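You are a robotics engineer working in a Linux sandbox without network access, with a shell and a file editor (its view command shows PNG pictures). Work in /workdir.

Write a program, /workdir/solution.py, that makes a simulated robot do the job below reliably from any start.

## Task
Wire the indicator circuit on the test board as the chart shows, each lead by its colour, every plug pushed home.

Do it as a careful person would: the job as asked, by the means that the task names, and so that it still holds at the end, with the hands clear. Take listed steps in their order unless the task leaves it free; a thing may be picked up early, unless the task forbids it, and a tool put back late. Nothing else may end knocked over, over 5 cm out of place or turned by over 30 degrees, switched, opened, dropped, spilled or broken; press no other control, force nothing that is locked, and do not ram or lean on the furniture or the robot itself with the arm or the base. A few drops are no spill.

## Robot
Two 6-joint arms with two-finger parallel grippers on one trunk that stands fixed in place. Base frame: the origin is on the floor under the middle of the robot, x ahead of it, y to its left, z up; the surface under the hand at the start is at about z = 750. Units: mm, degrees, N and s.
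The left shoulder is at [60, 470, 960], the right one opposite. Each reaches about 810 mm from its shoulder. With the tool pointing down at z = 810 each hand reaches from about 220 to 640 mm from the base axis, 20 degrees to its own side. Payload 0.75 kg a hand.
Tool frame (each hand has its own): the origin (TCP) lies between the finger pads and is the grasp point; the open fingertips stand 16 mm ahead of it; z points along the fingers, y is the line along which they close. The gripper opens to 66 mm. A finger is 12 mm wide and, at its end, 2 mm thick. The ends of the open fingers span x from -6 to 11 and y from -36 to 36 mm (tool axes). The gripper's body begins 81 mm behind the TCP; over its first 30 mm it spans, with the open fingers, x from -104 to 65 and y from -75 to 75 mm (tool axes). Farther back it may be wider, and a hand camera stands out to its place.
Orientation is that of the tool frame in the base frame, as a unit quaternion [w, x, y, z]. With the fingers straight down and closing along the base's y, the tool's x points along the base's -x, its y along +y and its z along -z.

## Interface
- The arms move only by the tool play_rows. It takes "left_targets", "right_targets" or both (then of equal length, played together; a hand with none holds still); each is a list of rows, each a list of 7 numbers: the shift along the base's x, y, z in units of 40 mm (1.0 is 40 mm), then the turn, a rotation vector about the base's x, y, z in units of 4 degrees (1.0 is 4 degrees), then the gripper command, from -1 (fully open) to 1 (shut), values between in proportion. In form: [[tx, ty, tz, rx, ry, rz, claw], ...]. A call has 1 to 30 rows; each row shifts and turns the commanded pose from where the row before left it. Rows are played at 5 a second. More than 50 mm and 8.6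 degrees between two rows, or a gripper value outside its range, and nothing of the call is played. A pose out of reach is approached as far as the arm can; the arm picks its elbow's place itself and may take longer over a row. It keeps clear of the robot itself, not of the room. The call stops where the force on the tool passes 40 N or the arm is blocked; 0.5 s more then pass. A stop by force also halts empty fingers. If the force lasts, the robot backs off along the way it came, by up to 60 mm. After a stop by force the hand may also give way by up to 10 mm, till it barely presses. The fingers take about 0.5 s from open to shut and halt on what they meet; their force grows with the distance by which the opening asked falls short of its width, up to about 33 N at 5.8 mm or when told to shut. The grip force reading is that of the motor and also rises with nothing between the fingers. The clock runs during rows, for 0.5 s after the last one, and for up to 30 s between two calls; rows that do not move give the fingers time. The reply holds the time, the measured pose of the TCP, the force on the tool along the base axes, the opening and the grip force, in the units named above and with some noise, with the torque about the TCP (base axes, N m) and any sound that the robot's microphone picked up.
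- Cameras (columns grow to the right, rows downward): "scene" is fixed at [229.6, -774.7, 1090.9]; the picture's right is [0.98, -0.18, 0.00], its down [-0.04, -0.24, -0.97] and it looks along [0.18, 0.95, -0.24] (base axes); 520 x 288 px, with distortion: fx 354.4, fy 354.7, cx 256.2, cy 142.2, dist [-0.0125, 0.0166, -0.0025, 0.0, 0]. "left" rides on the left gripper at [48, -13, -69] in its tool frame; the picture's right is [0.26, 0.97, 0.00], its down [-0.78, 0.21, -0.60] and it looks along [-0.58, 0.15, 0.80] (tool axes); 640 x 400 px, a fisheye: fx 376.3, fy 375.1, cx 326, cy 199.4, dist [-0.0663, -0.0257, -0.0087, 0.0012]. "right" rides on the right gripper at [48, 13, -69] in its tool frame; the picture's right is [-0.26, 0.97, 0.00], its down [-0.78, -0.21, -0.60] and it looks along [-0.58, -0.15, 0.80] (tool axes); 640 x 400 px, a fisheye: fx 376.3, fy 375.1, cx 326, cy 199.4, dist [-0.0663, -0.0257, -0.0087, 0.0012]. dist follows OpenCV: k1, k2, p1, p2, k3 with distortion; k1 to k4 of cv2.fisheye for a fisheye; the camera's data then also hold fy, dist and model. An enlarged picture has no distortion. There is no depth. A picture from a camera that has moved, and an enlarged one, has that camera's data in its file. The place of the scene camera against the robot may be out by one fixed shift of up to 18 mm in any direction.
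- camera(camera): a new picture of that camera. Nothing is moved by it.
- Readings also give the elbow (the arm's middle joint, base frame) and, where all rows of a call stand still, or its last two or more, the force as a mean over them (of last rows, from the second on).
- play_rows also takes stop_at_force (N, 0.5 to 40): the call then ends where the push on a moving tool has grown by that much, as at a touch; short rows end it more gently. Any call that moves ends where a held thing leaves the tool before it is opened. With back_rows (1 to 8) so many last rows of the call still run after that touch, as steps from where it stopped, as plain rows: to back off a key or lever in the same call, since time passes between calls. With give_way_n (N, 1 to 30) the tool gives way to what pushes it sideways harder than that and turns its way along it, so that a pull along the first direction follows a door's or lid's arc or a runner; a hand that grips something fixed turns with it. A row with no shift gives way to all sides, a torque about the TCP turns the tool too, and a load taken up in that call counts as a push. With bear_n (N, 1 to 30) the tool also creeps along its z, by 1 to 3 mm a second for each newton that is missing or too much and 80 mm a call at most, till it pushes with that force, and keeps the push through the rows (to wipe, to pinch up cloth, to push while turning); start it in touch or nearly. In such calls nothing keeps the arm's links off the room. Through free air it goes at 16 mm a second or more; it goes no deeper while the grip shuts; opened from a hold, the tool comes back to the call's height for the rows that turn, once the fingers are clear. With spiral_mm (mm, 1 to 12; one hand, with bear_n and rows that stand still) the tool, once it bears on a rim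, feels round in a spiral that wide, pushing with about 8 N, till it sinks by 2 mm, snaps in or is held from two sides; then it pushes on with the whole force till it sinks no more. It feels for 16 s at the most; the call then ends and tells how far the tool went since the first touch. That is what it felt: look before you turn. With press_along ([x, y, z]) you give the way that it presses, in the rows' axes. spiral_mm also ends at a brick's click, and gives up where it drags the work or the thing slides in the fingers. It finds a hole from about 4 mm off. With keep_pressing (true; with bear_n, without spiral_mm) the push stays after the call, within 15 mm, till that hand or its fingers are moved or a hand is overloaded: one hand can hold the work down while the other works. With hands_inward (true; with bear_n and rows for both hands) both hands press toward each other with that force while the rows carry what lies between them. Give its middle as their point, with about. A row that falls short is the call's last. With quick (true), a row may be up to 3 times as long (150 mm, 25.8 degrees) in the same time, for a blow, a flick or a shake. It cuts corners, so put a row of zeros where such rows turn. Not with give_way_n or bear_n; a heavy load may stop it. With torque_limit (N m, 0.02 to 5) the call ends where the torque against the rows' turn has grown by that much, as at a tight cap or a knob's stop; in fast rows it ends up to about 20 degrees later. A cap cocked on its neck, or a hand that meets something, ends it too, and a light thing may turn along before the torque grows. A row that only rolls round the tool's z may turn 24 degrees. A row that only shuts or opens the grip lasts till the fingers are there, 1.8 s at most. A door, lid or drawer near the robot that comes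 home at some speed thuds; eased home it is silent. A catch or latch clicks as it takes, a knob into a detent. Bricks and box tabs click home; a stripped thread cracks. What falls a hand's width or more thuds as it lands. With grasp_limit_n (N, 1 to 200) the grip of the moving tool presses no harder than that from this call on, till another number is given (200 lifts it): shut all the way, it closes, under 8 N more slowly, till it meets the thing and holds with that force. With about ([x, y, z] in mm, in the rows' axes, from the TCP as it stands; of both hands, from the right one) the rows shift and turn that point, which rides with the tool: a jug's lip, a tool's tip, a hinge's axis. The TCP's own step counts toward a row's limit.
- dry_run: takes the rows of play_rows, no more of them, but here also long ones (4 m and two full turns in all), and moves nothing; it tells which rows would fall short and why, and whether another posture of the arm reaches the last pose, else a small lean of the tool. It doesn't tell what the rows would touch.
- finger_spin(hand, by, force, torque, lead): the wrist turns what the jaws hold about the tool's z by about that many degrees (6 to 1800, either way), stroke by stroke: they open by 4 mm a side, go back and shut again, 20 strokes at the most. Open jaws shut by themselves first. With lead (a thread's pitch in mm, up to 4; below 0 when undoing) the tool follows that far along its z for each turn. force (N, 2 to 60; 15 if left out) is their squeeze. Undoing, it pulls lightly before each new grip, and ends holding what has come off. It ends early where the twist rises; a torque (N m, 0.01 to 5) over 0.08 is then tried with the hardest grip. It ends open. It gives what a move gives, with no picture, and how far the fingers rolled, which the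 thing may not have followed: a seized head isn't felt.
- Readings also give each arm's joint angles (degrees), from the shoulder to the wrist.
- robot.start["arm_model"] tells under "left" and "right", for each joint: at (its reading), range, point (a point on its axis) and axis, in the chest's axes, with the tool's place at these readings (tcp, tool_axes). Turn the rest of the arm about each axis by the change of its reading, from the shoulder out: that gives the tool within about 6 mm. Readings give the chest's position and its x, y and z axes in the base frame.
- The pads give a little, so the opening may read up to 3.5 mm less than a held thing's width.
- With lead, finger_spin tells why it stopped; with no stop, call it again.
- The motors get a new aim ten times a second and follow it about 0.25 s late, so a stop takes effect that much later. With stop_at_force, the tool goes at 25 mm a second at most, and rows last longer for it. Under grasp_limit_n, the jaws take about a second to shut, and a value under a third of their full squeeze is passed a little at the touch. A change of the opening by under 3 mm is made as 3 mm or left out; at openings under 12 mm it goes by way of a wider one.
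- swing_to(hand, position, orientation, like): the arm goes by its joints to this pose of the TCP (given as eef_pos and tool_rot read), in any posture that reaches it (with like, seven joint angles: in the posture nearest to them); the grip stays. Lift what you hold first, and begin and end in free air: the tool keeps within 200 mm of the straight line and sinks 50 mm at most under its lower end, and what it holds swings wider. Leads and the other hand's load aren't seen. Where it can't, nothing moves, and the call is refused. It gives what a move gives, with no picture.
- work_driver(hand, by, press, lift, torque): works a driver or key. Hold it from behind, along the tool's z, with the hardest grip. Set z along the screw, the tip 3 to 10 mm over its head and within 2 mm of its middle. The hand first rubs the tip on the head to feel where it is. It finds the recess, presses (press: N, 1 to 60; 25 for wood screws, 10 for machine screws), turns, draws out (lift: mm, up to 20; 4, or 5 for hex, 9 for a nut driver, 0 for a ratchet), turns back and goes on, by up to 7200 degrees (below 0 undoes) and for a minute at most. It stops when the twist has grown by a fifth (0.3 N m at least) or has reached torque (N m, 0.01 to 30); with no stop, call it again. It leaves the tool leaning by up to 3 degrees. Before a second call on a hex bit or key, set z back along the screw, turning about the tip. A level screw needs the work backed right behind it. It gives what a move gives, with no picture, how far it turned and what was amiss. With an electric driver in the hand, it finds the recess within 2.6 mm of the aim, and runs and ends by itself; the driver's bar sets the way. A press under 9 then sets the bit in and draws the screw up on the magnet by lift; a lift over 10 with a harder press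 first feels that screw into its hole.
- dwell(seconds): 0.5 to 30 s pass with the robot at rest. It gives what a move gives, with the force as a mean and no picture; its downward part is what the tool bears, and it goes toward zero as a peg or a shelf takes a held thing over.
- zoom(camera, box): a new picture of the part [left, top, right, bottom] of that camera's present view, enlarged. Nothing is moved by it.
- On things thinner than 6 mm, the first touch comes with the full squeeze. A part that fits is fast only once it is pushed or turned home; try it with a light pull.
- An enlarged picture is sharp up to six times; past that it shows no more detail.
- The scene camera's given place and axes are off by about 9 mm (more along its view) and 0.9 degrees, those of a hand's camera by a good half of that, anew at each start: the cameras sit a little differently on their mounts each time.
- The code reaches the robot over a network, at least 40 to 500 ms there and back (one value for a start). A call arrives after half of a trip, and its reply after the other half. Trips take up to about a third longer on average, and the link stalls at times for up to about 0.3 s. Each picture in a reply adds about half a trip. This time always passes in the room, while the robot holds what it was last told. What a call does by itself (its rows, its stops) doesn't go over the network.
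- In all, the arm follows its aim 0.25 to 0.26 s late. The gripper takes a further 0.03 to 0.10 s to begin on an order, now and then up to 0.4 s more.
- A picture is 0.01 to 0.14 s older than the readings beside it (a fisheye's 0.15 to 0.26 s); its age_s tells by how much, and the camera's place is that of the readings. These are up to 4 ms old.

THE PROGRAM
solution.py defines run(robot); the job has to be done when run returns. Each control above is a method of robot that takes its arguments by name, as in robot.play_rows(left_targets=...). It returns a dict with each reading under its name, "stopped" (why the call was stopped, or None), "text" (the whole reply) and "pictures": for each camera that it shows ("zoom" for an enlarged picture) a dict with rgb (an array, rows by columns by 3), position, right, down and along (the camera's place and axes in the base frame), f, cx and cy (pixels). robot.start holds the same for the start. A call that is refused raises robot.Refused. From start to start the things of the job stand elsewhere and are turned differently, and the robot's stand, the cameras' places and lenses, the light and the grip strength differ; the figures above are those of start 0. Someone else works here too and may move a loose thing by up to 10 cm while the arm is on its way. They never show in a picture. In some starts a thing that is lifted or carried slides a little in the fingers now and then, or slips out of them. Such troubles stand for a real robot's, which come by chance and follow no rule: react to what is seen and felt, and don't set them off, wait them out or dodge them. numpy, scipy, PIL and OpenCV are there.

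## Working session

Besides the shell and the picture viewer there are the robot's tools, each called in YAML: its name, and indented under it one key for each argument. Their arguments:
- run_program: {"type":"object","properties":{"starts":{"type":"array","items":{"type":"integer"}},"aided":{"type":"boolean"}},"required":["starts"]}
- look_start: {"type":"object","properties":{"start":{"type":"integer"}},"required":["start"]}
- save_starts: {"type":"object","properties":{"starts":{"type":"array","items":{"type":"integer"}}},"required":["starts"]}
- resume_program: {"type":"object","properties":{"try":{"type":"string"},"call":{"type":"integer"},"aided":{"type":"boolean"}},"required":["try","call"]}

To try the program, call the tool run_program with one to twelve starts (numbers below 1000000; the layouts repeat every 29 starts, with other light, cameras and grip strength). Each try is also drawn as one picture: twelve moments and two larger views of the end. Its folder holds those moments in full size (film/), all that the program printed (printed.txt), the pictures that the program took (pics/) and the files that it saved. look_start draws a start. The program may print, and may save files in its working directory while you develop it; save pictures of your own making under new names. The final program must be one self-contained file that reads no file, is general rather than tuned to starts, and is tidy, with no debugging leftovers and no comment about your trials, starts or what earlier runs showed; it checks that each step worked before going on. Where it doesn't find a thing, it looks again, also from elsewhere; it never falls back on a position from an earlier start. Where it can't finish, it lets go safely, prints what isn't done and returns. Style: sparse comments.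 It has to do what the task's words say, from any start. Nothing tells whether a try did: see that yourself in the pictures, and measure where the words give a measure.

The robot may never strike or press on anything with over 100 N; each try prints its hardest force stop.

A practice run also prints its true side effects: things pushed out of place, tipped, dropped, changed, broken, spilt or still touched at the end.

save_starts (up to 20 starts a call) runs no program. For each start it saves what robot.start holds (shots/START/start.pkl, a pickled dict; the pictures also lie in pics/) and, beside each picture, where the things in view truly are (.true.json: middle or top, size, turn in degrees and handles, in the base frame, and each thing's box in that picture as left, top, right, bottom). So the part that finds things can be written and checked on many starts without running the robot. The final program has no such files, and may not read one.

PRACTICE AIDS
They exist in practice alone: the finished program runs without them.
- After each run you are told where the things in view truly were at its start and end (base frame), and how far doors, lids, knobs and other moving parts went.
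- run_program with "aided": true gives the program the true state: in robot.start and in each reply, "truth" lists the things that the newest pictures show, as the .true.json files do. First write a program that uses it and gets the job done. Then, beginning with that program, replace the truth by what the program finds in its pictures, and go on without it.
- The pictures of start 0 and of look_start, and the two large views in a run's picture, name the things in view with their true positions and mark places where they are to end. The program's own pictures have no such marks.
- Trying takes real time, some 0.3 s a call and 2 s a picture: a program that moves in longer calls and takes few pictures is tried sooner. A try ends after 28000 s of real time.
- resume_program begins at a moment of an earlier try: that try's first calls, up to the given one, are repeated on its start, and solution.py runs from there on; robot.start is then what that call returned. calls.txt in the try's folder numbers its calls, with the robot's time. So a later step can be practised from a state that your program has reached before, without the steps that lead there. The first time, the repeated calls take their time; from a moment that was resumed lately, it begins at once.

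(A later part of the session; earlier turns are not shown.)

```bash
cd /workdir && sed -n 1560,2030p solution.py
```

```text
    for height in (12, 9, 9):
        arm.slide(plugging_frame(arm.load, arm.rig.socket(index), azimuth, height))
        plug = check_load(arm, colour)
        miss = plug.at(TIP) - arm.rig.socket(index)
        if np.linalg.norm(miss[:2]) < 4 and 5 < miss[2] < 16 and angle_between(plug.axis, -UP) < 2:
            break


def dab(arm, spot, sag):
    """Sets the pin down on a spot and pushes harder as long as it gives; tells whether it sinks in."""
    tip = arm.load.at(TIP)
    for step in range(4):
        miss = spot + 3.5 * UP - arm.at(tip)
        if step and np.linalg.norm(miss[:2]) < 0.8 and abs(miss[2]) < 1.5:
            break
        arm.bear(tip, sag, miss)
        if step:
            sag = (sag + arm.sag()) / 2
    arm.bear(tip, sag, spot - 0.5 * UP - arm.at(tip), -2 * UP)
    depth = spot[2] - arm.at(tip)[2]
    for force in (5, 7, 9, 11):
        arm.bear(tip, sag, force=-force * UP)
        before, depth = depth, spot[2] - arm.at(tip)[2]
        if depth > 4 or depth < min(before + 0.6, 0.8):
            break
    return depth > 4


def find_hole(arm, colour, index, azimuth, sag):
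    """Dabs the pin on and round a socket's place. The first miss shows how far along the line of sight the tip is."""
    for count, offset in enumerate(DABS @ rot_z(azimuth).T):
        if dab(arm, arm.rig.socket(index) + offset, sag):
            return True
        if count % 4 == 0 and not still_upright(arm, colour, index):
            break
        if count == 0:
            tip = arm.load.at(TIP)
            sight = unit(tip - arm.mount[:3, 3])
            farther = (arm.rig.socket(index) - arm.at(tip))[2] / (arm.pose()[2, :3] @ sight)
            arm.load = arm.load.moved(frame(p=np.clip(0.6 * farther, -2.5, 2.5) * sight))
    return False


def press_home(arm, colour, index, azimuth, sag):
    """Pushes the plug down, rocking it ever farther while it binds, till its barrel rests on the socket."""
    upright = plugging_frame(arm.load, STILL, azimuth, 0)[:3, :3]
    ahead, aside = rot_z(azimuth).T[:2]
    best, stalls, looks, home = np.zeros(2), 0, 0, False
    gap = gap_of(arm)
    for _ in range(40):
        tilt = np.clip(best + ROCKING[stalls], -7, 7)
        lean = tilt[0] * ahead + tilt[1] * aside
        force = 0.5 * lean - (10 if gap > 8.5 and not stalls else min(14 + stalls, 19)) * UP
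        spin = turn_of(turn(np.cross(UP, lean)) @ upright @ arm.pose()[:3, :3].T)
        arm.bear(arm.load.at(TIP - 3), sag, force=force, spin=spin)
        before, gap = gap, gap_of(arm)
        best, stalls = (tilt, 0) if gap < before - 0.7 else (best, stalls + 1)
        if gap < HOME and stalls or gap < -1 or stalls == len(ROCKING):
            if not still_upright(arm, colour, index):
                break
            gap, looks, stalls = gap_of(arm), looks + 1, 0
            home = gap < HOME
            if home or looks == 3:
                break
    arm.bear(PAD, sag)
    return home


def draw_out(arm, sag):
    """Pulls the held plug straight up out of a socket."""
    for pull in range(4, 27, 2):
        if gap_of(arm) > 8:
            break
        arm.bear(arm.load.at(TIP - 3), sag, force=pull * UP)
    arm.slide(shifted(arm.pose(), max(26 - gap_of(arm), 0) * UP), sag)


def let_go(arm, colour, index):
    """Leaves a plug in its socket and looks back at it."""
    rig = arm.rig
    rig.seated[index] = colour
    arm.open_to(NARROW + 3)
    arm.slide(backed(arm.pose(), 75, 25))
    view = take_bearings(arm, box_round(arm, rig.socket(index) + 12 * UP, 90))[0]
    if standing_gap(view, colour, rig.socket(index)) is None and inspect_socket(rig, index, colour) is None:
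        del rig.seated[index]
        raise Unfinished(f"a {colour} plug did not stay in its socket")


def plug_in(arm, colour, index):
    """Pushes the held plug home and lets go. It comes from the front, under any leads that arch there;
    a second try comes from above, over a lead that hangs low."""
    def azimuth_now():
        way = facing(arm, arm.load, index, 3.0, liked)
        if way is None:
            raise Unfinished(f"a {colour} plug sits awkwardly in the fingers")
        return way[0]

    for liked, distance, height in ((8, 65, 16), (8, -5, 60), (24, 65, 16)):
        arm.travel(backed(plugging_frame(arm.load, arm.rig.socket(index), azimuth_now(), height), distance))
        check_load(arm, colour, known=False)
        azimuth = azimuth_now()
        line_up(arm, colour, index, azimuth)
        sag = arm.sag()
        if find_hole(arm, colour, index, azimuth, sag) and press_home(arm, colour, index, azimuth, sag):
            return let_go(arm, colour, index)
        draw_out(arm, sag)
        arm.slide(backed(arm.pose(), 50, 4))
    raise Unfinished(f"a {colour} plug would not go into its socket")


def unplug(rig, index, gap):
    """Takes a standing plug out of its socket; gives the arm that holds it."""
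    colour, load = rig.seated.pop(index), gripped(BEST)
    ways = [(way, arm) for arm in rig.arms if (way := facing(arm, load, index))]
    if not ways:
        raise Unfinished(f"a {colour} plug can't be reached in its socket")
    (azimuth, _), arm = min(ways, key=lambda way: way[0][1])
    use(rig, arm)
    arm.open_to(NARROW + 3)
    T = plugging_frame(load, rig.socket(index), azimuth, FACE - TIP + gap)
    arm.travel(backed(T, 70, 20))
    for distance, height in ((30, 8), (12, 5), (0, 3)):
        take_bearings(arm, CLOSE_UP)
        arm.slide(backed(T, distance, height))
    arm.settle(PAD, apply(T, PAD))
    sag = arm.sag()
    arm.shut()
    arm.load = Plug(rig.socket(index) + (FACE + gap) * UP, -UP).moved(inverse(arm.pose()))
    draw_out(arm, sag)
    arm.slide(backed(arm.pose(), 65, 5))
    see_load(arm, colour)
    return arm


# ---------------------------------------------------------------- planning

# How far across the table a lead reaches from its socket, and from its other plug.
SPAN, LENGTH = 290.0, 350.0
# Costs, on the grasps' scale, of a plug that has to change hands, of one on the board and of one that can't be taken.
RELAY, ALOFT, STUCK = 9.0, 12.0, 25.0


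def way_for(rig, plug, index):
    """The cost of taking a loose plug to a socket, and the arm that begins; None if neither can."""
    x, y, _ = rig.from_board(plug.centre)
    ways = [(STUCK, None)]
    for arm in rig.arms:
        grasp = best_grasp(arm, plug)
        if grasp is not None:
            _, cost = facing(arm, gripped(BEST), index) or (None, RELAY)
            ways.append((grasp.cost + cost + ALOFT * (x > -42 and abs(y) < 227), arm))
    return min(ways, key=lambda way: way[0])


def swung(plug, angle):
    return Plug(plug.centre, rot_z(angle) @ plug.axis)


def dragged(plug, socket):
    """How a plug is likely to lie once the other end of its lead is in a socket."""
    out = (plug.centre - socket) * [1, 1, 0]
    if np.linalg.norm(out) < SPAN:
        return Plug(plug.centre, plug.axis + unit(out))
    return Plug(plug.centre - out + SPAN * unit(out), out)


def sequel_cost(rig, other, socket, index):
    """What it means for a lead's other plug, bound for a second socket, if the first goes into this one."""
    span = np.linalg.norm((other.centre - socket)[:2])
    left = dragged(other, socket)
    return (way_for(rig, left, index)[0] + 0.04 * max(210 - span, 0) + 0.01 * max(span - SPAN, 0)
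            + 0.2 * max(rig.from_board(left.centre)[0] + 85, 0))


def times_near(plug, spots):
    return sum(np.linalg.norm(plug.centre - spot) < 25 for spot in spots)


def free_spots(rig):
    """Where a plug may be laid: well away from the table's edges and from the board."""
    return [rig.on_table(x, y, RADIUS) for x in range(-220, -99, 20) for y in range(-240, 341, 20)]


def laying_grasp(arm, place):
    """The grasp in which an arm can lay its plug at a place, as nearly flat as may be; None if it can't."""
    grasps = [Grasp(abs(extra) / 12, seat(arm.load)[2] + extra, 0) for extra in (0, -12, 12, -24)]
    return next((grasp for grasp in grasps if can_grasp(arm, place, grasp)), None)


class Wiring:
    """Works through the chart lead by lead, looking again after whatever goes amiss."""

    def __init__(self, rig, chart):
        self.rig, self.chart = rig, chart
        self.loose = survey(rig, {colour: 2 for colour in chart})
        self.stale = {colour for colour, plugs in self.loose.items() if len(plugs) < 2}
        self.setbacks = dict.fromkeys(chart, 0)
        self.lifts = dict.fromkeys(chart, 0)
        self.doubtful = set()
        self.missed, self.raked, self.shunned = [], [], []

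    def free(self, colour):
        return [index for index in self.chart[colour] if index not in self.rig.seated]

    def buried(self, colour):
        """Whether a loose lead lies across this one, and would be carried along with it."""
        over = [upper for lower, upper in self.rig.crossings if lower == colour]
        return self.lifts[colour] < 2 and any(map(self.free, over))

    def next_colour(self):
        """A begun lead first, then one on top, the nearest to the board; a lead that gives trouble waits."""
        def rank(colour):
            depth = np.mean([plug.centre[0] for plug in self.loose[colour]] or [0.0])
            return self.setbacks[colour] // 4, len(self.free(colour)), self.buried(colour), -depth

        return min((c for c in self.chart if self.free(c) and self.setbacks[c] < 12), key=rank, default=None)

    # ---- laying plugs down

    def crowding(self, colour, spot):
        """The cost of laying a plug near other leads, or where that has failed before."""
        def nearness(points, room):
            return sum(max(room - np.linalg.norm((spot - point)[:2]), 0) for point in points)

        others = [other for other in self.chart if other != colour and self.free(other)]
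        cells = CELLS[np.any([self.rig.covered[other] for other in COLOURS if other != colour], 0)]
        gap = np.linalg.norm(cells - self.rig.from_board(spot), axis=1).min(initial=32)
        return (0.2 * (32 - gap) + 0.1 * nearness(self.shunned, 45)
                + 0.15 * nearness([plug.centre for other in others for plug in self.loose[other]], 60))

    def anchor(self, colour):
        """Where the other end of a held plug's lead is, and how far from there the plug may lie."""
        ends = [(self.rig.socket(index), SPAN - 30) for index in self.chart[colour] if index in self.rig.seated]
        ends += [(plug.centre, LENGTH) for plug in self.loose[colour]]
        return ends[0] if ends else (self.rig.on_table(0, 0), SPAN - 30)

    def put_down(self, arm, colour):
        """Lays the plug that an arm holds where it can best be taken to a socket, however it swings."""
        anchor, reach = self.anchor(colour)
        places = []
        for spot in free_spots(self.rig):
            out = (spot - anchor) * [1, 1, 0]
            stretch = np.linalg.norm(out) - reach
            cost = 0.02 * abs(stretch) + 0.2 * max(stretch - 25, -stretch - 90, 0)
            cost += 0.01 * np.linalg.norm(spot - arm.at(PAD)) + self.crowding(colour, spot)
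            places.append((cost, Plug(spot, out)))
        best = None
        for cost, place in sorted(places, key=lambda place: place[0]):
            if best is not None and cost > best[0] - 1:
                break
            grasp = laying_grasp(arm, place)
            if grasp is not None:
                swings = [swung(place, angle) for angle in (-30, 30)]
                cost += grasp.cost + min(np.mean([way_for(self.rig, plug, index)[0] for plug in swings])
                                         for index in self.free(colour))
                if best is None or cost < best[0]:
                    best = cost, place, grasp
        if best is None:
            raise Unfinished(f"there is no place to lay a {colour} plug")
        _, place, grasp = best
        lay_down(arm, place, grasp)
        self.loose[colour].append(place)
        self.shunned.append(place.centre)

    def lift_out(self, arm, colour):
        """Hangs the held lead clear of everything, then lays it out straight, on top of the others."""
        rig, ways = self.rig, []
        for spot in free_spots(rig):
            for length in (LENGTH, -LENGTH, LENGTH - 50, 50 - LENGTH):
                out = length * rig.board()[:3, 1]
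                (x, first, _), (_, last, _) = rig.from_board([spot, spot + out])
                if x > -190 and first > -225 and -245 < last < 360:
                    cost = 0.03 * abs(x + 140) + 0.01 * abs(first + last - 40) + 0.06 * (LENGTH - abs(length))
                    cost += self.crowding(colour, spot) + self.crowding(colour, spot + out)
                    ways.append((cost, Plug(spot, -out), Plug(spot + out, out)))
        for _, far, place in sorted(ways, key=lambda way: way[0]):
            top = frame(attitude(25 * arm.side, 70, 180), far.at(35) + [42, 0, 414])
            grasp = laying_grasp(arm, place) if feasible(arm, [top], NARROW, 5.0) else None
            if grasp is not None:
                break
        else:
            return self.put_down(arm, colour)
        self.lifts[colour] += 1
        self.stale.update(self.chart)
        rig.crossings = {pair for pair in rig.crossings if colour not in pair}
        arm.slide(shifted(arm.pose(), 60 * UP))
        arm.travel(top)
        arm.play([], 6)
        self.loose[colour] = [far]
        lay_down(arm, place, grasp)
        self.loose[colour].append(place)

    def make_ready(self, arm, colour, lain):
        """Regrips the held plug at a clear spot till it sits in the fingers as plugging in needs it."""
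        anchor, reach = self.anchor(colour)
        for release in (False, True, True):
            if not -8.5 < seat(arm.load)[0] < 2.5:
                raise Unfinished(f"a {colour} plug is held too near its end")
            if well_held(arm.load):
                return
            arm.slide(shifted(arm.pose(), 50 * UP))
            lead_masks(self.rig, arm.look())
            places = []
            for spot in free_spots(self.rig):
                cost = 0.1 * max(np.linalg.norm((spot - anchor)[:2]) - reach, 0)
                cost += 0.015 * np.linalg.norm(spot - lain.centre) + self.crowding(colour, spot)
                places += [(cost + (angle / 55) ** 2, Plug(spot, rot_z(heading(lain.axis) + angle)[:, 0]))
                           for angle in range(-120, 121, 15)]
            places = [place for _, place in sorted(places, key=lambda place: place[0])[:1200]]
            place = next((place for place in places
                          if can_grasp(arm, place, OVERSHOT, 8.0) and laying_grasp(arm, place)), None)
            if place is None:
                return
            self.shunned.append(place.centre)
            regrip(arm, colour, place, laying_grasp(arm, place), release)

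    # ---- the leads

    def refresh(self, colour):
        """Looks where a lead's plugs are now, also in sockets where an attempt broke off."""
        rig = self.rig
        for index in self.doubtful.intersection(self.free(colour)):
            self.doubtful.remove(index)
            if inspect_socket(rig, index, colour) is not None:
                rig.seated[index] = colour
        if self.free(colour):
            hints = [plug.centre for plug in self.loose[colour]]
            self.loose[colour] = survey(rig, {colour: len(self.free(colour))}, hints)[colour]
        self.stale.remove(colour)

    def moves(self, colour, lifting):
        """Ways (cost, plug, socket, arm) to go on with a lead; a plug that was missed before counts against them."""
        rig, free, plugs = self.rig, self.free(colour), self.loose[colour]
        for plug in plugs:
            misses = times_near(plug, self.missed)
            others = [] if lifting else [other for other in plugs if other is not plug]
            for index in free:
                cost, arm = way_for(rig, plug, index)
                cost += sum(sequel_cost(rig, other, rig.socket(index), sum(free) - index) for other in others)
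                if arm is not None and misses < 3:
                    yield cost + 5 * misses, plug, index, arm

    def best_move(self, colour, lifting):
        return min(self.moves(colour, lifting), key=lambda move: move[0], default=(np.inf, None, None, None))

    def advance(self, colour):
        """One move with a lead: an end into its socket, or the lead to a handier place."""
        rig, free, plugs = self.rig, self.free(colour), self.loose[colour]
        self.stale.add(colour)
        awkward = [plug for plug in plugs
                   if way_for(rig, plug, free[0])[1] is None or times_near(plug, self.missed) > 1]
        for plug in awkward:
            if by_the_plate(rig, plug) and times_near(plug, self.raked) < 2:
                self.raked.append(plug.centre)
                return rake(rig, plug)
        lifting = len(free) == 2 and bool(awkward or len(plugs) < 2 or self.buried(colour)
                                          or self.best_move(colour, False)[0] > STUCK and not self.lifts[colour])
        _, plug, index, arm = self.best_move(colour, lifting)
        if plug is None:
            if len(free) == 2:
                raise Unfinished(f"no {colour} plug can be reached")
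            self.setbacks[colour] += 1
            index = sum(self.chart[colour]) - free[0]
            self.doubtful.add(index)
            arm = unplug(rig, index, 0.0)
            self.doubtful.remove(index)
            return self.lift_out(arm, colour)
        steep = times_near(plug, self.missed) % 2 == 1
        self.missed.append(plug.centre)
        plugs.remove(plug)
        try:
            take(arm, colour, plug, steep)
        except (Unfinished, Stopped):
            plugs += [] if holding(arm) else [plug]
            raise
        self.missed.pop()
        if lifting or facing(arm, gripped(BEST), index) is None:
            self.setbacks[colour] += 0.5
            return self.lift_out(arm, colour) if lifting else self.put_down(arm, colour)
        self.make_ready(arm, colour, plug)
        self.loose[colour] = [dragged(other, rig.socket(index)) for other in plugs]
        self.doubtful.add(index)
        plug_in(arm, colour, index)

    def inspect(self):
        """Checks every plugged socket; plugs that stand proud are put in anew. Tells whether all was well."""
        sound = True
        for index, colour in sorted(self.rig.seated.items()):
            gap = inspect_socket(self.rig, index, colour)
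            if gap is not None and gap < HOME:
                continue
            sound = False
            self.stale.add(colour)
            if gap is None:
                del self.rig.seated[index]
            else:
                self.doubtful.add(index)
                self.attempt(colour, lambda: plug_in(unplug(self.rig, index, gap), colour, index))
        return sound

    def attempt(self, colour, step):
        try:
            step()
        except (Unfinished, Stopped):
            self.setbacks[colour] += 1
            for arm in self.rig.arms:
                self.recover(arm, colour)

    def recover(self, arm, colour):
        """Gets a hand empty and clear of the work."""
        if arm.parked():
            return
        if holding(arm) and arm.load is not None:
            with suppress(Unfinished, Stopped):
                arm.shut()
                rise(arm)
                self.put_down(arm, colour)
        withdraw(arm)

    def work(self):
        for _ in range(4):
            while (colour := self.next_colour()) is not None:
                if colour in self.stale:
                    self.attempt(colour, lambda: self.refresh(colour))
                else:
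                    self.attempt(colour, lambda: self.advance(colour))
            if self.inspect():
                return


def rise(arm):
    """Up and back from the board, by the shortest way."""
    near = arm.rig.from_board(arm.at(PAD))[0] > -70
    if near and arm.load is not None and angle_between(arm.load.moved(arm.pose()).axis, -UP) < 25:
        draw_out(arm, arm.sag())
    T = arm.pose()
    arm.slide(shifted(T, 25 * UP))
    if near:
        arm.slide(shifted(T, 30 * UP - 60 * arm.rig.board()[:3, 0]))


def withdraw(arm):
    """Lets go and takes the hand to its resting place."""
    for _ in range(3):
        with suppress(Stopped, arm.rig.robot.Refused):
            arm.open_to(NARROW + 3)
            if arm.pose()[2, 3] < SOCKET_HEIGHT + 70:
                rise(arm)
            return arm.park()


def run(robot):
    rig, chart = Rig(robot), {}
    try:
        find_board(rig)
        chart = read_chart(rig)
        Wiring(rig, chart).work()
    except Exception as trouble:
        print(f"Stopped early: {trouble}.")
    for arm in rig.arms:
        withdraw(arm)
    missing = [f"{colour} in socket {i + 1}" for colour, pair in chart.items() for i in pair if i not in rig.seated]
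    if not chart:
        print("Not done: no lead is wired.")
    elif missing:
        print(f"Not done: {', '.join(missing)} (counted from the left).")
```

```bash
cd /workdir && head -5 runs/048_start215/calls.txt | cut -c1-300; grep -v 'play_rows\|camera\|zoom' runs/048_start215/calls.txt | cut -c1-200; grep -n -B8 -A6 '^!!' runs/047_start179/log.txt | cut -c1-220; cat dev/cap.py dev/dbg.py
```

```text
1 1.3 s swing_to
2 4.8 s play_rows
3 5.6 s swing_to
4 10.5 s play_rows
5 16.1 s play_rows
1 1.3 s swing_to
3 5.6 s swing_to
346 612.5 s swing_to
138-seen 92 [399.85 -57.89 760.77] [-1.   -0.08 -0.02] 0.82 None
139-close 93 [400.5  -57.78 759.15] [-1.   -0.06 -0.02] 0.74
140-close 94 [400.49 -57.67 758.94] [-1.   -0.08 -0.03] 0.67
141-close 95 [400.55 -57.61 759.65] [-0.99 -0.07 -0.07] 0.87
142-grasp Grasp(cost=3.5, lean=10, skew=0)
143-touch [11.3  9.1  6.4  2.8  1.6  1.7  1.7] [-14.2, -15.9, 9.3]
144-down [-0.43 -0.15 -2.47]
145-held 96 11.2 [-1.4  3.4 30.5] 0.55 337
146:!! red stopped in row 21 (right hand): the force on the tool passed its limit at 40 N (the readings are from after the stop); the commanded pose is now the measured one 338
147-== put down red right [345. -46. 756.] -130 4.9 340
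148-touch [16.9 14.9 13.2 12.6 12.6 12.6] [1.4, 3.6, 10.0]
149-   parked right True [-0.4 -0.1 -0.8  0.1  0.2 -0. ]
150-stands 98 red [ 0.  -0.3  0.3] 0.09 None
151-stands 100 red [-0.  -0.1  0.3] 0.07 None
152-stands 102 red [-0.1  0.1 -0. ] 0.12 None
CAP=1300
import pickle, time, sys
np.set_printoptions(precision=2, suppress=True, linewidth=200)
DBG = dict(n=0, truth=None)
_locate = Arm.locate
def _pic(self, box=None):
    robot = self.rig.robot
    r = robot.camera(camera=self.name) if box is None else robot.zoom(camera=self.name, box=[int(v) for v in box])
    p = r["pictures"][self.name if box is None else "zoom"]
    v = View(p); DBG['n'] += 1; v.n = DBG['n']; DBG['truth'] = r.get('truth')
    d = dict(p); d['rgb'] = cv2.imencode('.png', np.asarray(p['rgb']), [cv2.IMWRITE_PNG_COMPRESSION, 1])[1]; d.update(truth=r.get('truth'), arm=self.name, mount=self.mount, pose=self.pose(), width=self.width(), state=self.rig.state.copy(),
                          seated=dict(self.rig.seated), load=None if self.load is None else (self.load.centre, self.load.axis), read=self.read())
    pickle.dump(d, open('v%03d.pkl' % v.n, 'wb'))
    return v
Arm.picture = _pic
def tp(colour, near=None):
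    th = DBG['truth']
    if th is None: return None
    th = th['things'] if isinstance(th, dict) else th
    P = [(np.array(t['centre']), t['tilt']) for t in th if t['name'] == colour + ' plug']
    return P if near is None or not P else min(P, key=lambda p: np.linalg.norm(p[0] - near))
LENS = {}; CAP = 1150
class Counted:
    def __init__(s, r, n=0): s.r, s.n, s.start, s.Refused, s.rig, s.ctx = r, n, r.start, r.Refused, None, {}
    def __getattr__(s, name):
        f = getattr(s.r, name)
        def call(**k):
            if s.n == CAP: s.n += 1; log('!! cap'); raise s.Refused('cap')
            out = f(**k); s.n += 1
            if s.rig is not None and name == 'play_rows':
                g = s.rig
                s.ctx[s.n] = dict(state=g.state.copy(), doubt=g.doubt.astype(np.float32), seated=dict(g.seated), n=DBG['n'],
                    arms=[dict(lens=LENS[a.name], name=a.name, side=a.side, errors=a.errors, mount=a.mount, command=a.command, grip=a.grip, drift=a.drift.copy(), push=a.push, trim=a.trim,
                               load=None if a.load is None else (a.load.centre, a.load.axis)) for a in g.arms])
            return out
        return call
    def save(s): pickle.dump(s.ctx, open('ctx.pkl', 'wb'))
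def begin(robot):
    if 'CTX' not in globals():
        robot = Counted(robot); robot.rig = Rig(robot)
        for k in ('left', 'right'): LENS[k] = {a: b for a, b in robot.start['pictures'][k].items() if a != 'rgb'}
        return robot.rig
    import base64
    n, c = pickle.loads(base64.b64decode(CTX)); robot = Counted(robot, n)
    g = robot.rig = Rig.__new__(Rig); g.robot, g.reply, g.crossings, g.state, g.doubt, g.seated, g.arms = robot, robot.start, set(), c['state'], c['doubt'].astype(float), c['seated'], []
    DBG['n'] = c['n']; g.covered = dict.fromkeys(COLOURS, np.zeros(CELLS.shape[:2], bool))
    for d in c['arms']:
        a = Arm.__new__(Arm); a.waist, a.anchored = None, True; a.__dict__.update(d); a.rig = g; LENS[a.name] = d['lens']; a.lens = View(dict(d['lens'], rgb=np.zeros((400, 640, 3), np.uint8))); a.load = d['load'] and Plug(*d['load']); g.arms.append(a)
    return g
LOG = []; SEEN = [None]; CAL = []
def log(*a, end='\n'):
    LOG.append(' '.join(map(str, a)) + end)
def sound(rig):
    return [l for l in rig.reply['text'].split('\n') if 'sound' in l.lower() or 'click' in l.lower()] or ''
def report(arm, colour, load):
    s = SEEN[0]; p = load.moved(arm.pose()); o = arm.rig.socket(DBG['i']); t = tp(colour, p.centre)
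    if t and s: CAL.append((colour, arm.name, DBG['i'], DBG['n'], p.centre - o, p.axis, t[0], t[1], load.centre, load.axis, load is arm.load))
    log(DBG['n'], f'c{arm.rig.robot.n}', 'tip', (p.at(TIP) - o).round(1), 'mid', (p.centre - o)[:2].round(1), 'load', load.centre.round(1), round(angle_between(load.axis, UP), 1), round(load.quality, 2),
        s and f'{s.matched:.0f}/{s.expected:.0f}', t and (t[0].astype(int).tolist(), t[1]))
def finish(rig):
    rig.robot.save(); open('log.txt', 'w').write(''.join(LOG)); pickle.dump(CAL, open('cal.pkl', 'wb'))
    print('seated', len(rig.seated), 'troubles', sum(l[:2] == '!!' for l in LOG), 'relays', sum(l[:6] == '== put' for l in LOG), 'lifts', sum(l[:7] == '== lift' for l in LOG), 'rakes', sum(l[:7] == '== rake' for l in LOG), 'regrips', sum(l[:9] == '== regrip' for l in LOG), 'calls', rig.robot.n)
```

run_program:
  starts: [234,235,237,239,240,242,243,246,247,249,250,251]
  aided: false

```text
start 234: the program ran to its end; ended at 1014 s after 514 calls; force stops 0; side effects: none; picture: runs/049_start234/film.png
truly, at the start (base frame, mm): red lead middle [462.0, 187.0, 753.0]; red plug middle [481.0, 375.0, 756.0], turned -9.0 degrees; red plug middle [400.0, 26.0, 756.0], turned -20.0 degrees; yellow lead middle [276.0, 62.0, 753.0]; yellow plug middle [266.0, 242.0, 756.0], turned 6.0 degrees; yellow plug middle [257.0, -116.0, 756.0], turned -9.0 degrees; blue lead middle [398.0, 96.0, 753.0]; blue plug middle [379.0, 274.0, 756.0], turned 9.0 degrees; blue plug middle [387.0, -83.0, 756.0], turned -7.0 degrees; green lead middle [350.0, 131.0, 753.0]; green plug middle [335.0, 309.0, 756.0], turned 9.0 degrees; green plug middle [336.0, -49.0, 756.0], turned -7.0 degrees
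truly, at the end (base frame, mm): red lead middle [537.0, 132.0, 882.0]; red plug middle [523.0, 262.0, 804.0], turned -4.0 degrees; red plug middle [523.0, 38.0, 804.0], turned -22.0 degrees; yellow lead middle [504.0, -61.0, 891.0]; yellow plug middle [523.0, -10.0, 804.0], turned -20.0 degrees; yellow plug middle [523.0, -74.0, 804.0], turned -40.0 degrees; blue lead middle [526.0, 13.0, 868.0]; blue plug middle [523.0, 150.0, 804.0], turned -16.0 degrees; blue plug middle [523.0, -122.0, 804.0], turned -32.0 degrees; green lead middle [523.0, 206.0, 850.0]; green plug middle [523.0, 102.0, 804.0], turned -1.0 degrees; green plug middle [523.0, 214.0, 804.0], turned -2.0 degrees
truly, parts that move: rear wheel turns from 0 (shut) to 360 (open) degrees: 0 at the start, 0 to 0 on the way, 0 at the end

start 235: the program ran to its end; ended at 1337 s after 763 calls; force stops 0; side effects: none; picture: runs/049_start235/film.png
truly, at the start (base frame, mm): red lead middle [416.0, 104.0, 754.0]; red plug middle [408.0, 281.0, 756.0], turned 1.0 degrees; red plug middle [392.0, -71.0, 757.0], turned 23.0 degrees; yellow lead middle [307.0, 114.0, 753.0]; yellow plug middle [298.0, 294.0, 756.0], turned 5.0 degrees; yellow plug middle [286.0, -64.0, 756.0], turned -10.0 degrees; blue lead middle [421.0, 69.0, 753.0]; blue plug middle [377.0, 241.0, 756.0], turned 11.0 degrees; blue plug middle [434.0, -108.0, 756.0], turned 5.0 degrees; green lead middle [394.0, -31.0, 753.0]; green plug middle [359.0, 141.0, 756.0], turned 14.0 degrees; green plug middle [373.0, -205.0, 756.0], turned -7.0 degrees
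truly, at the end (base frame, mm): red lead middle [526.0, 108.0, 880.0]; red plug middle [523.0, -12.0, 804.0], turned 149.0 degrees; red plug middle [523.0, 212.0, 804.0], turned 162.0 degrees; yellow lead middle [571.0, -105.0, 875.0]; yellow plug middle [523.0, -60.0, 804.0], turned -24.0 degrees; yellow plug middle [523.0, -124.0, 804.0], turned 94.0 degrees; blue lead middle [530.0, -37.0, 864.0]; blue plug middle [523.0, 100.0, 804.0], turned 95.0 degrees; blue plug middle [523.0, -172.0, 804.0], turned -44.0 degrees; green lead middle [522.0, 141.0, 886.0]; green plug middle [523.0, 164.0, 804.0], turned 0.0 degrees; green plug middle [523.0, 52.0, 804.0], turned 16.0 degrees

start 237: the program ran to its end; ended at 1764 s after 1007 calls; force stops 0; side effects: none; picture: runs/049_start237/film.png
truly, at the start (base frame, mm): red lead middle [454.0, 7.0, 754.0]; red plug middle [453.0, 190.0, 756.0], turned 2.0 degrees; red plug middle [456.0, -168.0, 756.0], turned 0.0 degrees; yellow lead middle [344.0, -8.0, 753.0]; yellow plug middle [374.0, 168.0, 756.0], turned -6.0 degrees; yellow plug middle [287.0, -178.0, 756.0], turned -20.0 degrees; blue lead middle [433.0, -79.0, 753.0]; blue plug middle [469.0, 95.0, 756.0], turned -4.0 degrees; blue plug middle [402.0, -256.0, 756.0], turned -17.0 degrees; green lead middle [342.0, -18.0, 754.0]; green plug middle [299.0, 160.0, 756.0], turned -177.0 degrees; green plug middle [357.0, -197.0, 756.0], turned -177.0 degrees
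truly, at the end (base frame, mm): red lead middle [514.0, 36.0, 832.0]; red plug middle [523.0, -62.0, 804.0], turned -18.0 degrees; red plug middle [523.0, 162.0, 804.0], turned 106.0 degrees; yellow lead middle [522.0, -95.0, 847.0]; yellow plug middle [523.0, -110.0, 804.0], turned 102.0 degrees; yellow plug middle [523.0, -174.0, 804.0], turned 3.0 degrees; blue lead middle [522.0, -101.0, 829.0]; blue plug middle [523.0, 50.0, 804.0], turned -3.0 degrees; blue plug middle [523.0, -222.0, 804.0], turned 15.0 degrees; green lead middle [501.0, 69.0, 830.0]; green plug middle [523.0, 114.0, 804.0], turned 88.0 degrees; green plug middle [523.0, 2.0, 804.0], turned 15.0 degrees
truly, parts that move: rear wheel turns from 0 (shut) to 360 (open) degrees: 0 at the start, 0 to 0 on the way, 0 at the end

start 239: the program ran to its end; ended at 911 s after 504 calls; force stops 0; side effects: none; picture: runs/049_start239/film.png
truly, at the start (base frame, mm): red lead middle [447.0, 65.0, 753.0]; red plug middle [494.0, 240.0, 756.0], turned -9.0 degrees; red plug middle [396.0, -105.0, 756.0], turned -20.0 degrees; yellow lead middle [293.0, 42.0, 753.0]; yellow plug middle [282.0, 222.0, 756.0], turned 6.0 degrees; yellow plug middle [276.0, -136.0, 756.0], turned -9.0 degrees; blue lead middle [406.0, 50.0, 753.0]; blue plug middle [342.0, 218.0, 756.0], turned 24.0 degrees; blue plug middle [442.0, -126.0, 756.0], turned 7.0 degrees; green lead middle [364.0, -67.0, 753.0]; green plug middle [323.0, 107.0, 756.0], turned 16.0 degrees; green plug middle [382.0, -246.0, 756.0], turned 4.0 degrees
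truly, at the end (base frame, mm): red lead middle [534.0, 39.0, 877.0]; red plug middle [523.0, 162.0, 804.0], turned -1.0 degrees; red plug middle [523.0, -62.0, 804.0], turned -68.0 degrees; yellow lead middle [507.0, -117.0, 892.0]; yellow plug middle [523.0, -110.0, 804.0], turned 109.0 degrees; yellow plug middle [523.0, -174.0, 804.0], turned 3.0 degrees; blue lead middle [524.0, -86.0, 868.0]; blue plug middle [523.0, 50.0, 804.0], turned 100.0 degrees; blue plug middle [523.0, -222.0, 804.0], turned 18.0 degrees; green lead middle [509.0, 75.0, 892.0]; green plug middle [523.0, 114.0, 804.0], turned 23.0 degrees; green plug middle [523.0, 2.0, 804.0], turned 14.0 degrees
truly, parts that move: rear wheel turns from 0 (shut) to 360 (open) degrees: 0 at the start, 0 to 0 on the way, 0 at the end

start 240: the program ran to its end; ended at 1731 s after 860 calls; force stops 2, the hardest at 40 N; side effects: none; picture: runs/049_start240/film.png
truly, at the start (base frame, mm): red lead middle [457.0, 19.0, 755.0]; red plug middle [472.0, 199.0, 756.0], turned 179.0 degrees; red plug middle [473.0, -159.0, 756.0], turned -176.0 degrees; yellow lead middle [317.0, 96.0, 753.0]; yellow plug middle [334.0, 275.0, 756.0], turned -3.0 degrees; yellow plug middle [271.0, -77.0, 756.0], turned -18.0 degrees; blue lead middle [421.0, -21.0, 753.0]; blue plug middle [387.0, 156.0, 756.0], turned 178.0 degrees; blue plug middle [440.0, -199.0, 756.0], turned -169.0 degrees; green lead middle [407.0, -48.0, 753.0]; green plug middle [457.0, 125.0, 756.0], turned -11.0 degrees; green plug middle [329.0, -210.0, 756.0], turned -27.0 degrees
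truly, at the end (base frame, mm): red lead middle [505.0, 47.0, 875.0]; red plug middle [523.0, 162.0, 804.0], turned -165.0 degrees; red plug middle [523.0, -62.0, 804.0], turned 145.0 degrees; yellow lead middle [512.0, -123.0, 895.0]; yellow plug middle [523.0, -110.0, 804.0], turned 106.0 degrees; yellow plug middle [523.0, -174.0, 804.0], turned 6.0 degrees; blue lead middle [531.0, -86.0, 869.0]; blue plug middle [523.0, 50.0, 804.0], turned -6.0 degrees; blue plug middle [523.0, -222.0, 804.0], turned -49.0 degrees; green lead middle [518.0, 43.0, 897.0]; green plug middle [523.0, 114.0, 804.0], turned -5.0 degrees; green plug middle [523.0, 2.0, 804.0], turned -68.0 degrees
truly, parts that move: rear wheel turns from 0 (shut) to 360 (open) degrees: 0 at the start, 0 to 0 on the way, 0 at the end

start 242: the program ran to its end; ended at 1046 s after 646 calls; force stops 0; side effects: none; picture: runs/049_start242/film.png
truly, at the start (base frame, mm): red lead middle [435.0, 93.0, 753.0]; red plug middle [453.0, 272.0, 756.0], turned -1.0 degrees; red plug middle [389.0, -81.0, 756.0], turned -17.0 degrees; yellow lead middle [290.0, -12.0, 753.0]; yellow plug middle [285.0, 168.0, 756.0], turned 4.0 degrees; yellow plug middle [265.0, -189.0, 756.0], turned -11.0 degrees; blue lead middle [441.0, 105.0, 753.0]; blue plug middle [392.0, 279.0, 756.0], turned -174.0 degrees; blue plug middle [462.0, -72.0, 756.0], turned -171.0 degrees; green lead middle [362.0, -5.0, 753.0]; green plug middle [355.0, 174.0, 756.0], turned 7.0 degrees; green plug middle [340.0, -183.0, 756.0], turned -10.0 degrees
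truly, at the end (base frame, mm): red lead middle [510.0, 49.0, 883.0]; red plug middle [523.0, 162.0, 804.0], turned 0.0 degrees; red plug middle [523.0, -62.0, 804.0], turned -125.0 degrees; yellow lead middle [518.0, -162.0, 893.0]; yellow plug middle [523.0, -110.0, 804.0], turned 0.0 degrees; yellow plug middle [523.0, -174.0, 804.0], turned -35.0 degrees; blue lead middle [524.0, -85.0, 868.0]; blue plug middle [523.0, 50.0, 804.0], turned 100.0 degrees; blue plug middle [523.0, -222.0, 804.0], turned 1.0 degrees; green lead middle [494.0, 32.0, 884.0]; green plug middle [523.0, 114.0, 804.0], turned -166.0 degrees; green plug middle [523.0, 2.0, 804.0], turned 2.0 degrees
truly, parts that move: rear wheel turns from 0 (shut) to 360 (open) degrees: 0 at the start, 0 to 0 on the way, 0 at the end

start 243: the program ran to its end; ended at 735 s after 444 calls; force stops 0; side effects: none; picture: runs/049_start243/film.png
truly, at the start (base frame, mm): red lead middle [459.0, 13.0, 754.0]; red plug middle [454.0, 192.0, 756.0], turned 6.0 degrees; red plug middle [450.0, -165.0, 756.0], turned -6.0 degrees; yellow lead middle [280.0, 51.0, 753.0]; yellow plug middle [259.0, 230.0, 756.0], turned 9.0 degrees; yellow plug middle [272.0, -128.0, 756.0], turned -6.0 degrees; blue lead middle [432.0, 71.0, 753.0]; blue plug middle [415.0, 250.0, 756.0], turned 8.0 degrees; blue plug middle [420.0, -108.0, 756.0], turned -8.0 degrees; green lead middle [330.0, -8.0, 753.0]; green plug middle [314.0, 171.0, 756.0], turned 10.0 degrees; green plug middle [318.0, -187.0, 756.0], turned -6.0 degrees
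truly, at the end (base frame, mm): red lead middle [540.0, 102.0, 879.0]; red plug middle [523.0, 212.0, 804.0], turned -38.0 degrees; red plug middle [523.0, -12.0, 804.0], turned 17.0 degrees; yellow lead middle [508.0, -109.0, 892.0]; yellow plug middle [523.0, -60.0, 804.0], turned -27.0 degrees; yellow plug middle [523.0, -124.0, 804.0], turned -40.0 degrees; blue lead middle [527.0, -36.0, 870.0]; blue plug middle [523.0, 100.0, 804.0], turned -13.0 degrees; blue plug middle [523.0, -172.0, 804.0], turned -35.0 degrees; green lead middle [518.0, 157.0, 841.0]; green plug middle [523.0, 52.0, 804.0], turned 5.0 degrees; green plug middle [523.0, 164.0, 804.0], turned -2.0 degrees

start 246: the program ran to its end; ended at 996 s after 532 calls; force stops 0; side effects: none; picture: runs/049_start246/film.png
truly, at the start (base frame, mm): red lead middle [415.0, 145.0, 753.0]; red plug middle [404.0, 324.0, 756.0], turned 8.0 degrees; red plug middle [397.0, -34.0, 756.0], turned -9.0 degrees; yellow lead middle [293.0, 116.0, 753.0]; yellow plug middle [295.0, 295.0, 756.0], turned 2.0 degrees; yellow plug middle [263.0, -61.0, 756.0], turned -13.0 degrees; blue lead middle [450.0, 155.0, 753.0]; blue plug middle [450.0, 334.0, 756.0], turned 11.0 degrees; blue plug middle [455.0, -24.0, 756.0], turned -11.0 degrees; green lead middle [345.0, 43.0, 753.0]; green plug middle [331.0, 221.0, 756.0], turned 9.0 degrees; green plug middle [330.0, -137.0, 756.0], turned -7.0 degrees
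truly, at the end (base frame, mm): red lead middle [530.0, 155.0, 883.0]; red plug middle [523.0, 262.0, 804.0], turned 71.0 degrees; red plug middle [523.0, 38.0, 804.0], turned -14.0 degrees; yellow lead middle [505.0, -62.0, 891.0]; yellow plug middle [523.0, -10.0, 804.0], turned -15.0 degrees; yellow plug middle [523.0, -74.0, 804.0], turned -36.0 degrees; blue lead middle [528.0, 17.0, 861.0]; blue plug middle [523.0, 150.0, 804.0], turned -5.0 degrees; blue plug middle [523.0, -122.0, 804.0], turned -46.0 degrees; green lead middle [523.0, 174.0, 894.0]; green plug middle [523.0, 214.0, 804.0], turned 18.0 degrees; green plug middle [523.0, 102.0, 804.0], turned -5.0 degrees

start 247: the program ran to its end; ended at 1036 s after 567 calls; force stops 0; side effects: none; picture: runs/049_start247/film.png
truly, at the start (base frame, mm): red lead middle [442.0, -54.0, 753.0]; red plug middle [474.0, 124.0, 756.0], turned -10.0 degrees; red plug middle [385.0, -223.0, 756.0], turned -21.0 degrees; yellow lead middle [283.0, -1.0, 753.0]; yellow plug middle [273.0, 178.0, 756.0], turned 6.0 degrees; yellow plug middle [264.0, -180.0, 756.0], turned -9.0 degrees; blue lead middle [421.0, 1.0, 754.0]; blue plug middle [413.0, 180.0, 756.0], turned 15.0 degrees; blue plug middle [466.0, -174.0, 756.0], turned 5.0 degrees; green lead middle [347.0, -45.0, 753.0]; green plug middle [340.0, 134.0, 756.0], turned 7.0 degrees; green plug middle [325.0, -223.0, 756.0], turned -10.0 degrees
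truly, at the end (base frame, mm): red lead middle [543.0, 41.0, 863.0]; red plug middle [523.0, 162.0, 804.0], turned -76.0 degrees; red plug middle [523.0, -62.0, 804.0], turned 6.0 degrees; yellow lead middle [511.0, -163.0, 893.0]; yellow plug middle [523.0, -110.0, 804.0], turned 15.0 degrees; yellow plug middle [523.0, -174.0, 804.0], turned -36.0 degrees; blue lead middle [544.0, -84.0, 866.0]; blue plug middle [523.0, 50.0, 804.0], turned -14.0 degrees; blue plug middle [523.0, -222.0, 804.0], turned -142.0 degrees; green lead middle [535.0, 75.0, 894.0]; green plug middle [523.0, 114.0, 804.0], turned 16.0 degrees; green plug middle [523.0, 2.0, 804.0], turned 17.0 degrees
truly, parts that move: rear wheel turns from 0 (shut) to 360 (open) degrees: 0 at the start, 0 to 0 on the way, 0 at the end

start 249: the program ran to its end; ended at 910 s after 488 calls; force stops 0; side effects: none; picture: runs/049_start249/film.png
truly, at the start (base frame, mm): red lead middle [420.0, 51.0, 753.0]; red plug middle [389.0, 237.0, 756.0], turned 0.0 degrees; red plug middle [386.0, -121.0, 756.0], turned -8.0 degrees; yellow lead middle [281.0, -43.0, 753.0]; yellow plug middle [268.0, 137.0, 756.0], turned 7.0 degrees; yellow plug middle [265.0, -221.0, 756.0], turned -8.0 degrees; blue lead middle [399.0, -54.0, 753.0]; blue plug middle [378.0, 124.0, 756.0], turned 10.0 degrees; blue plug middle [391.0, -234.0, 756.0], turned -7.0 degrees; green lead middle [462.0, -39.0, 753.0]; green plug middle [427.0, 135.0, 756.0], turned 33.0 degrees; green plug middle [470.0, -220.0, 756.0], turned 2.0 degrees
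truly, at the end (base frame, mm): red lead middle [549.0, -15.0, 884.0]; red plug middle [523.0, 112.0, 804.0], turned -15.0 degrees; red plug middle [523.0, -112.0, 804.0], turned -16.0 degrees; yellow lead middle [521.0, -216.0, 893.0]; yellow plug middle [523.0, -160.0, 804.0], turned 3.0 degrees; yellow plug middle [523.0, -224.0, 804.0], turned -25.0 degrees; blue lead middle [528.0, -137.0, 869.0]; blue plug middle [523.0, 0.0, 804.0], turned 5.0 degrees; blue plug middle [523.0, -272.0, 804.0], turned -41.0 degrees; green lead middle [550.0, 26.0, 884.0]; green plug middle [523.0, 65.0, 804.0], turned -34.0 degrees; green plug middle [523.0, -48.0, 804.0], turned 20.0 degrees

start 250: the program ran to its end; ended at 912 s after 527 calls; force stops 0; side effects: none; picture: runs/049_start250/film.png
truly, at the start (base frame, mm): red lead middle [398.0, -72.0, 753.0]; red plug middle [383.0, 108.0, 756.0], turned 7.0 degrees; red plug middle [383.0, -250.0, 756.0], turned -7.0 degrees; yellow lead middle [283.0, -20.0, 753.0]; yellow plug middle [279.0, 159.0, 756.0], turned 5.0 degrees; yellow plug middle [281.0, -199.0, 756.0], turned -5.0 degrees; blue lead middle [418.0, 15.0, 753.0]; blue plug middle [355.0, 182.0, 756.0], turned 20.0 degrees; blue plug middle [431.0, -168.0, 756.0], turned 5.0 degrees; green lead middle [319.0, -95.0, 753.0]; green plug middle [301.0, 83.0, 756.0], turned 11.0 degrees; green plug middle [307.0, -274.0, 756.0], turned -6.0 degrees
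truly, at the end (base frame, mm): red lead middle [533.0, 4.0, 884.0]; red plug middle [523.0, 112.0, 804.0], turned 53.0 degrees; red plug middle [523.0, -112.0, 804.0], turned 15.0 degrees; yellow lead middle [524.0, -212.0, 896.0]; yellow plug middle [523.0, -160.0, 804.0], turned 15.0 degrees; yellow plug middle [523.0, -224.0, 804.0], turned -54.0 degrees; blue lead middle [532.0, -130.0, 868.0]; blue plug middle [523.0, 0.0, 804.0], turned -18.0 degrees; blue plug middle [523.0, -272.0, 804.0], turned 20.0 degrees; green lead middle [526.0, 28.0, 895.0]; green plug middle [523.0, 64.0, 804.0], turned 33.0 degrees; green plug middle [523.0, -48.0, 804.0], turned 16.0 degrees
truly, parts that move: rear wheel turns from 0 (shut) to 360 (open) degrees: 0 at the start, 0 to 0 on the way, 0 at the end

start 251: the program ran to its end; ended at 1319 s after 768 calls; force stops 0; side effects: none; picture: runs/049_start251/film.png
truly, at the start (base frame, mm): red lead middle [367.0, 6.0, 754.0]; red plug middle [355.0, 186.0, 756.0], turned -3.0 degrees; red plug middle [356.0, -172.0, 756.0], turned -5.0 degrees; yellow lead middle [364.0, 50.0, 753.0]; yellow plug middle [409.0, 222.0, 756.0], turned -13.0 degrees; yellow plug middle [290.0, -112.0, 756.0], turned -18.0 degrees; blue lead middle [448.0, 92.0, 753.0]; blue plug middle [473.0, 268.0, 756.0], turned 1.0 degrees; blue plug middle [445.0, -89.0, 756.0], turned 7.0 degrees; green lead middle [434.0, -86.0, 753.0]; green plug middle [466.0, 90.0, 756.0], turned -4.0 degrees; green plug middle [374.0, -256.0, 756.0], turned -22.0 degrees
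truly, at the end (base frame, mm): red lead middle [506.0, 51.0, 845.0]; red plug middle [523.0, 162.0, 804.0], turned -56.0 degrees; red plug middle [523.0, -62.0, 804.0], turned -180.0 degrees; yellow lead middle [522.0, -122.0, 894.0]; yellow plug middle [523.0, -110.0, 804.0], turned 77.0 degrees; yellow plug middle [523.0, -174.0, 804.0], turned 14.0 degrees; blue lead middle [531.0, -80.0, 864.0]; blue plug middle [523.0, 50.0, 804.0], turned -1.0 degrees; blue plug middle [523.0, -222.0, 804.0], turned -35.0 degrees; green lead middle [521.0, 41.0, 897.0]; green plug middle [523.0, 114.0, 804.0], turned -6.0 degrees; green plug middle [523.0, 2.0, 804.0], turned -72.0 degrees
```

```bash
cd /workdir && cp solution.py final_v9.py && cat runs/049_start*/printed.txt | wc -c; grep swing runs/049_start240/calls.txt; sed -n 330,352p runs/048_start215/calls.txt; ls runs/048_start215/pics | head -8; ls runs/048_start215/pics | wc -l; ls runs/049_start240/film; cat dev/v.py
```

```text
0
1 1.4 s swing_to
3 6.9 s swing_to
423 905.9 s swing_to
574 1213.0 s swing_to
330 594.1 s zoom
331 595.9 s play_rows
332 597.1 s play_rows
333 597.2 s zoom
334 598.9 s play_rows
335 600.1 s play_rows
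336 600.2 s zoom
337 601.9 s play_rows
338 603.1 s play_rows
339 604.3 s play_rows
340 605.6 s play_rows
341 606.8 s play_rows
342 608.0 s play_rows
343 608.9 s play_rows
344 610.1 s play_rows
345 611.6 s play_rows
346 612.5 s swing_to
347 619.1 s play_rows
348 621.3 s play_rows
349 622.8 s play_rows
350 628.8 s play_rows
351 628.9 s camera
352 633.0 s play_rows
000_left.json
000_left.png
000_right.json
000_right.png
000_scene.json
000_scene.png
009_right.json
009_right.png
310
00_0s.png
01_55s.png
02_96s.png
03_176s.png
04_287s.png
05_401s.png
06_624s.png
07_818s.png
08_1017s.png
09_1254s.png
10_1472s.png
11_1731s.png
# v.py RUN n1 n2 ... : montage of saved views (gamma lifted)
from util import *
run=rundir(sys.argv[1]); ims=[]
args=sys.argv[2:]; cols=3
if args[0].startswith('c'): cols=int(args[0][1:]); args=args[1:]
for n in args:
    d=loadpic(f'{run}/v{int(n):03d}.pkl'); im=big(np.uint8((d['rgb']/255.)**.7*255))
    if im.shape[0]>400: im=cv2.resize(im,None,fx=400/im.shape[0],fy=400/im.shape[0],interpolation=cv2.INTER_AREA)
    cv2.putText(im,n,(4,18),0,.6,(0,255,255),2); ims.append(im)
cv2.imwrite('/workdir/view/a.png',mont(ims,cols))
```

View /workdir/runs/049_start240/film.png

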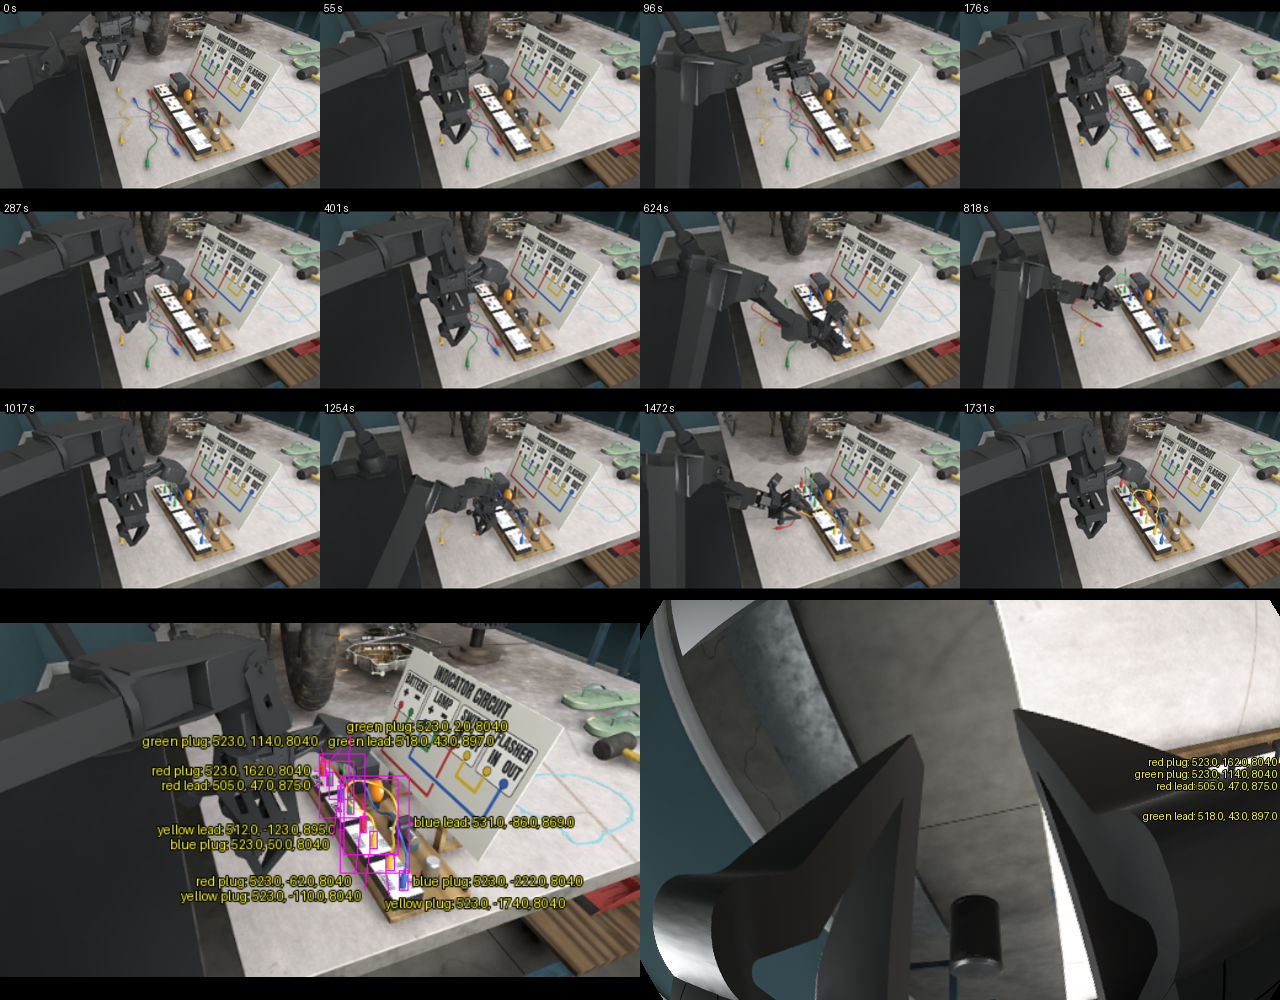

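```bash
cd /workdir && sed -n '410,424p;560,575p' runs/049_start240/calls.txt | tr '\n' ';'; cat > solution.py <<'EOF'
import cv2, numpy as np
def run(robot):
    print(robot.start["text"][:1100])
    ims = []
    for name in ("scene", "left", "right"):
        rgb = np.asarray(robot.camera(camera=name)["pictures"][name]["rgb"])
        ims.append(cv2.resize(rgb, (640, 400)))
    cv2.imwrite("probe.png", np.hstack(ims)[..., ::-1])
EOF
```

```text
410 889.3 s play_rows;411 890.7 s play_rows;412 892.0 s play_rows;413 892.3 s zoom;414 894.1 s play_rows;415 895.4 s play_rows;416 896.8 s play_rows;417 898.1 s play_rows;418 899.5 s play_rows;419 900.8 s play_rows;420 901.8 s play_rows;421 903.4 s play_rows;422 904.9 s play_rows;423 905.9 s swing_to;424 911.5 s play_rows;560 1195.2 s play_rows;561 1196.5 s play_rows;562 1196.8 s zoom;563 1198.5 s play_rows;564 1199.9 s play_rows;565 1201.2 s play_rows;566 1202.6 s play_rows;567 1203.9 s play_rows;568 1205.3 s play_rows;569 1206.6 s play_rows;570 1208.0 s play_rows;571 1208.9 s play_rows;572 1210.5 s play_rows;573 1212.0 s play_rows;574 1213.0 s swing_to;575 1219.8 s play_rows;
```

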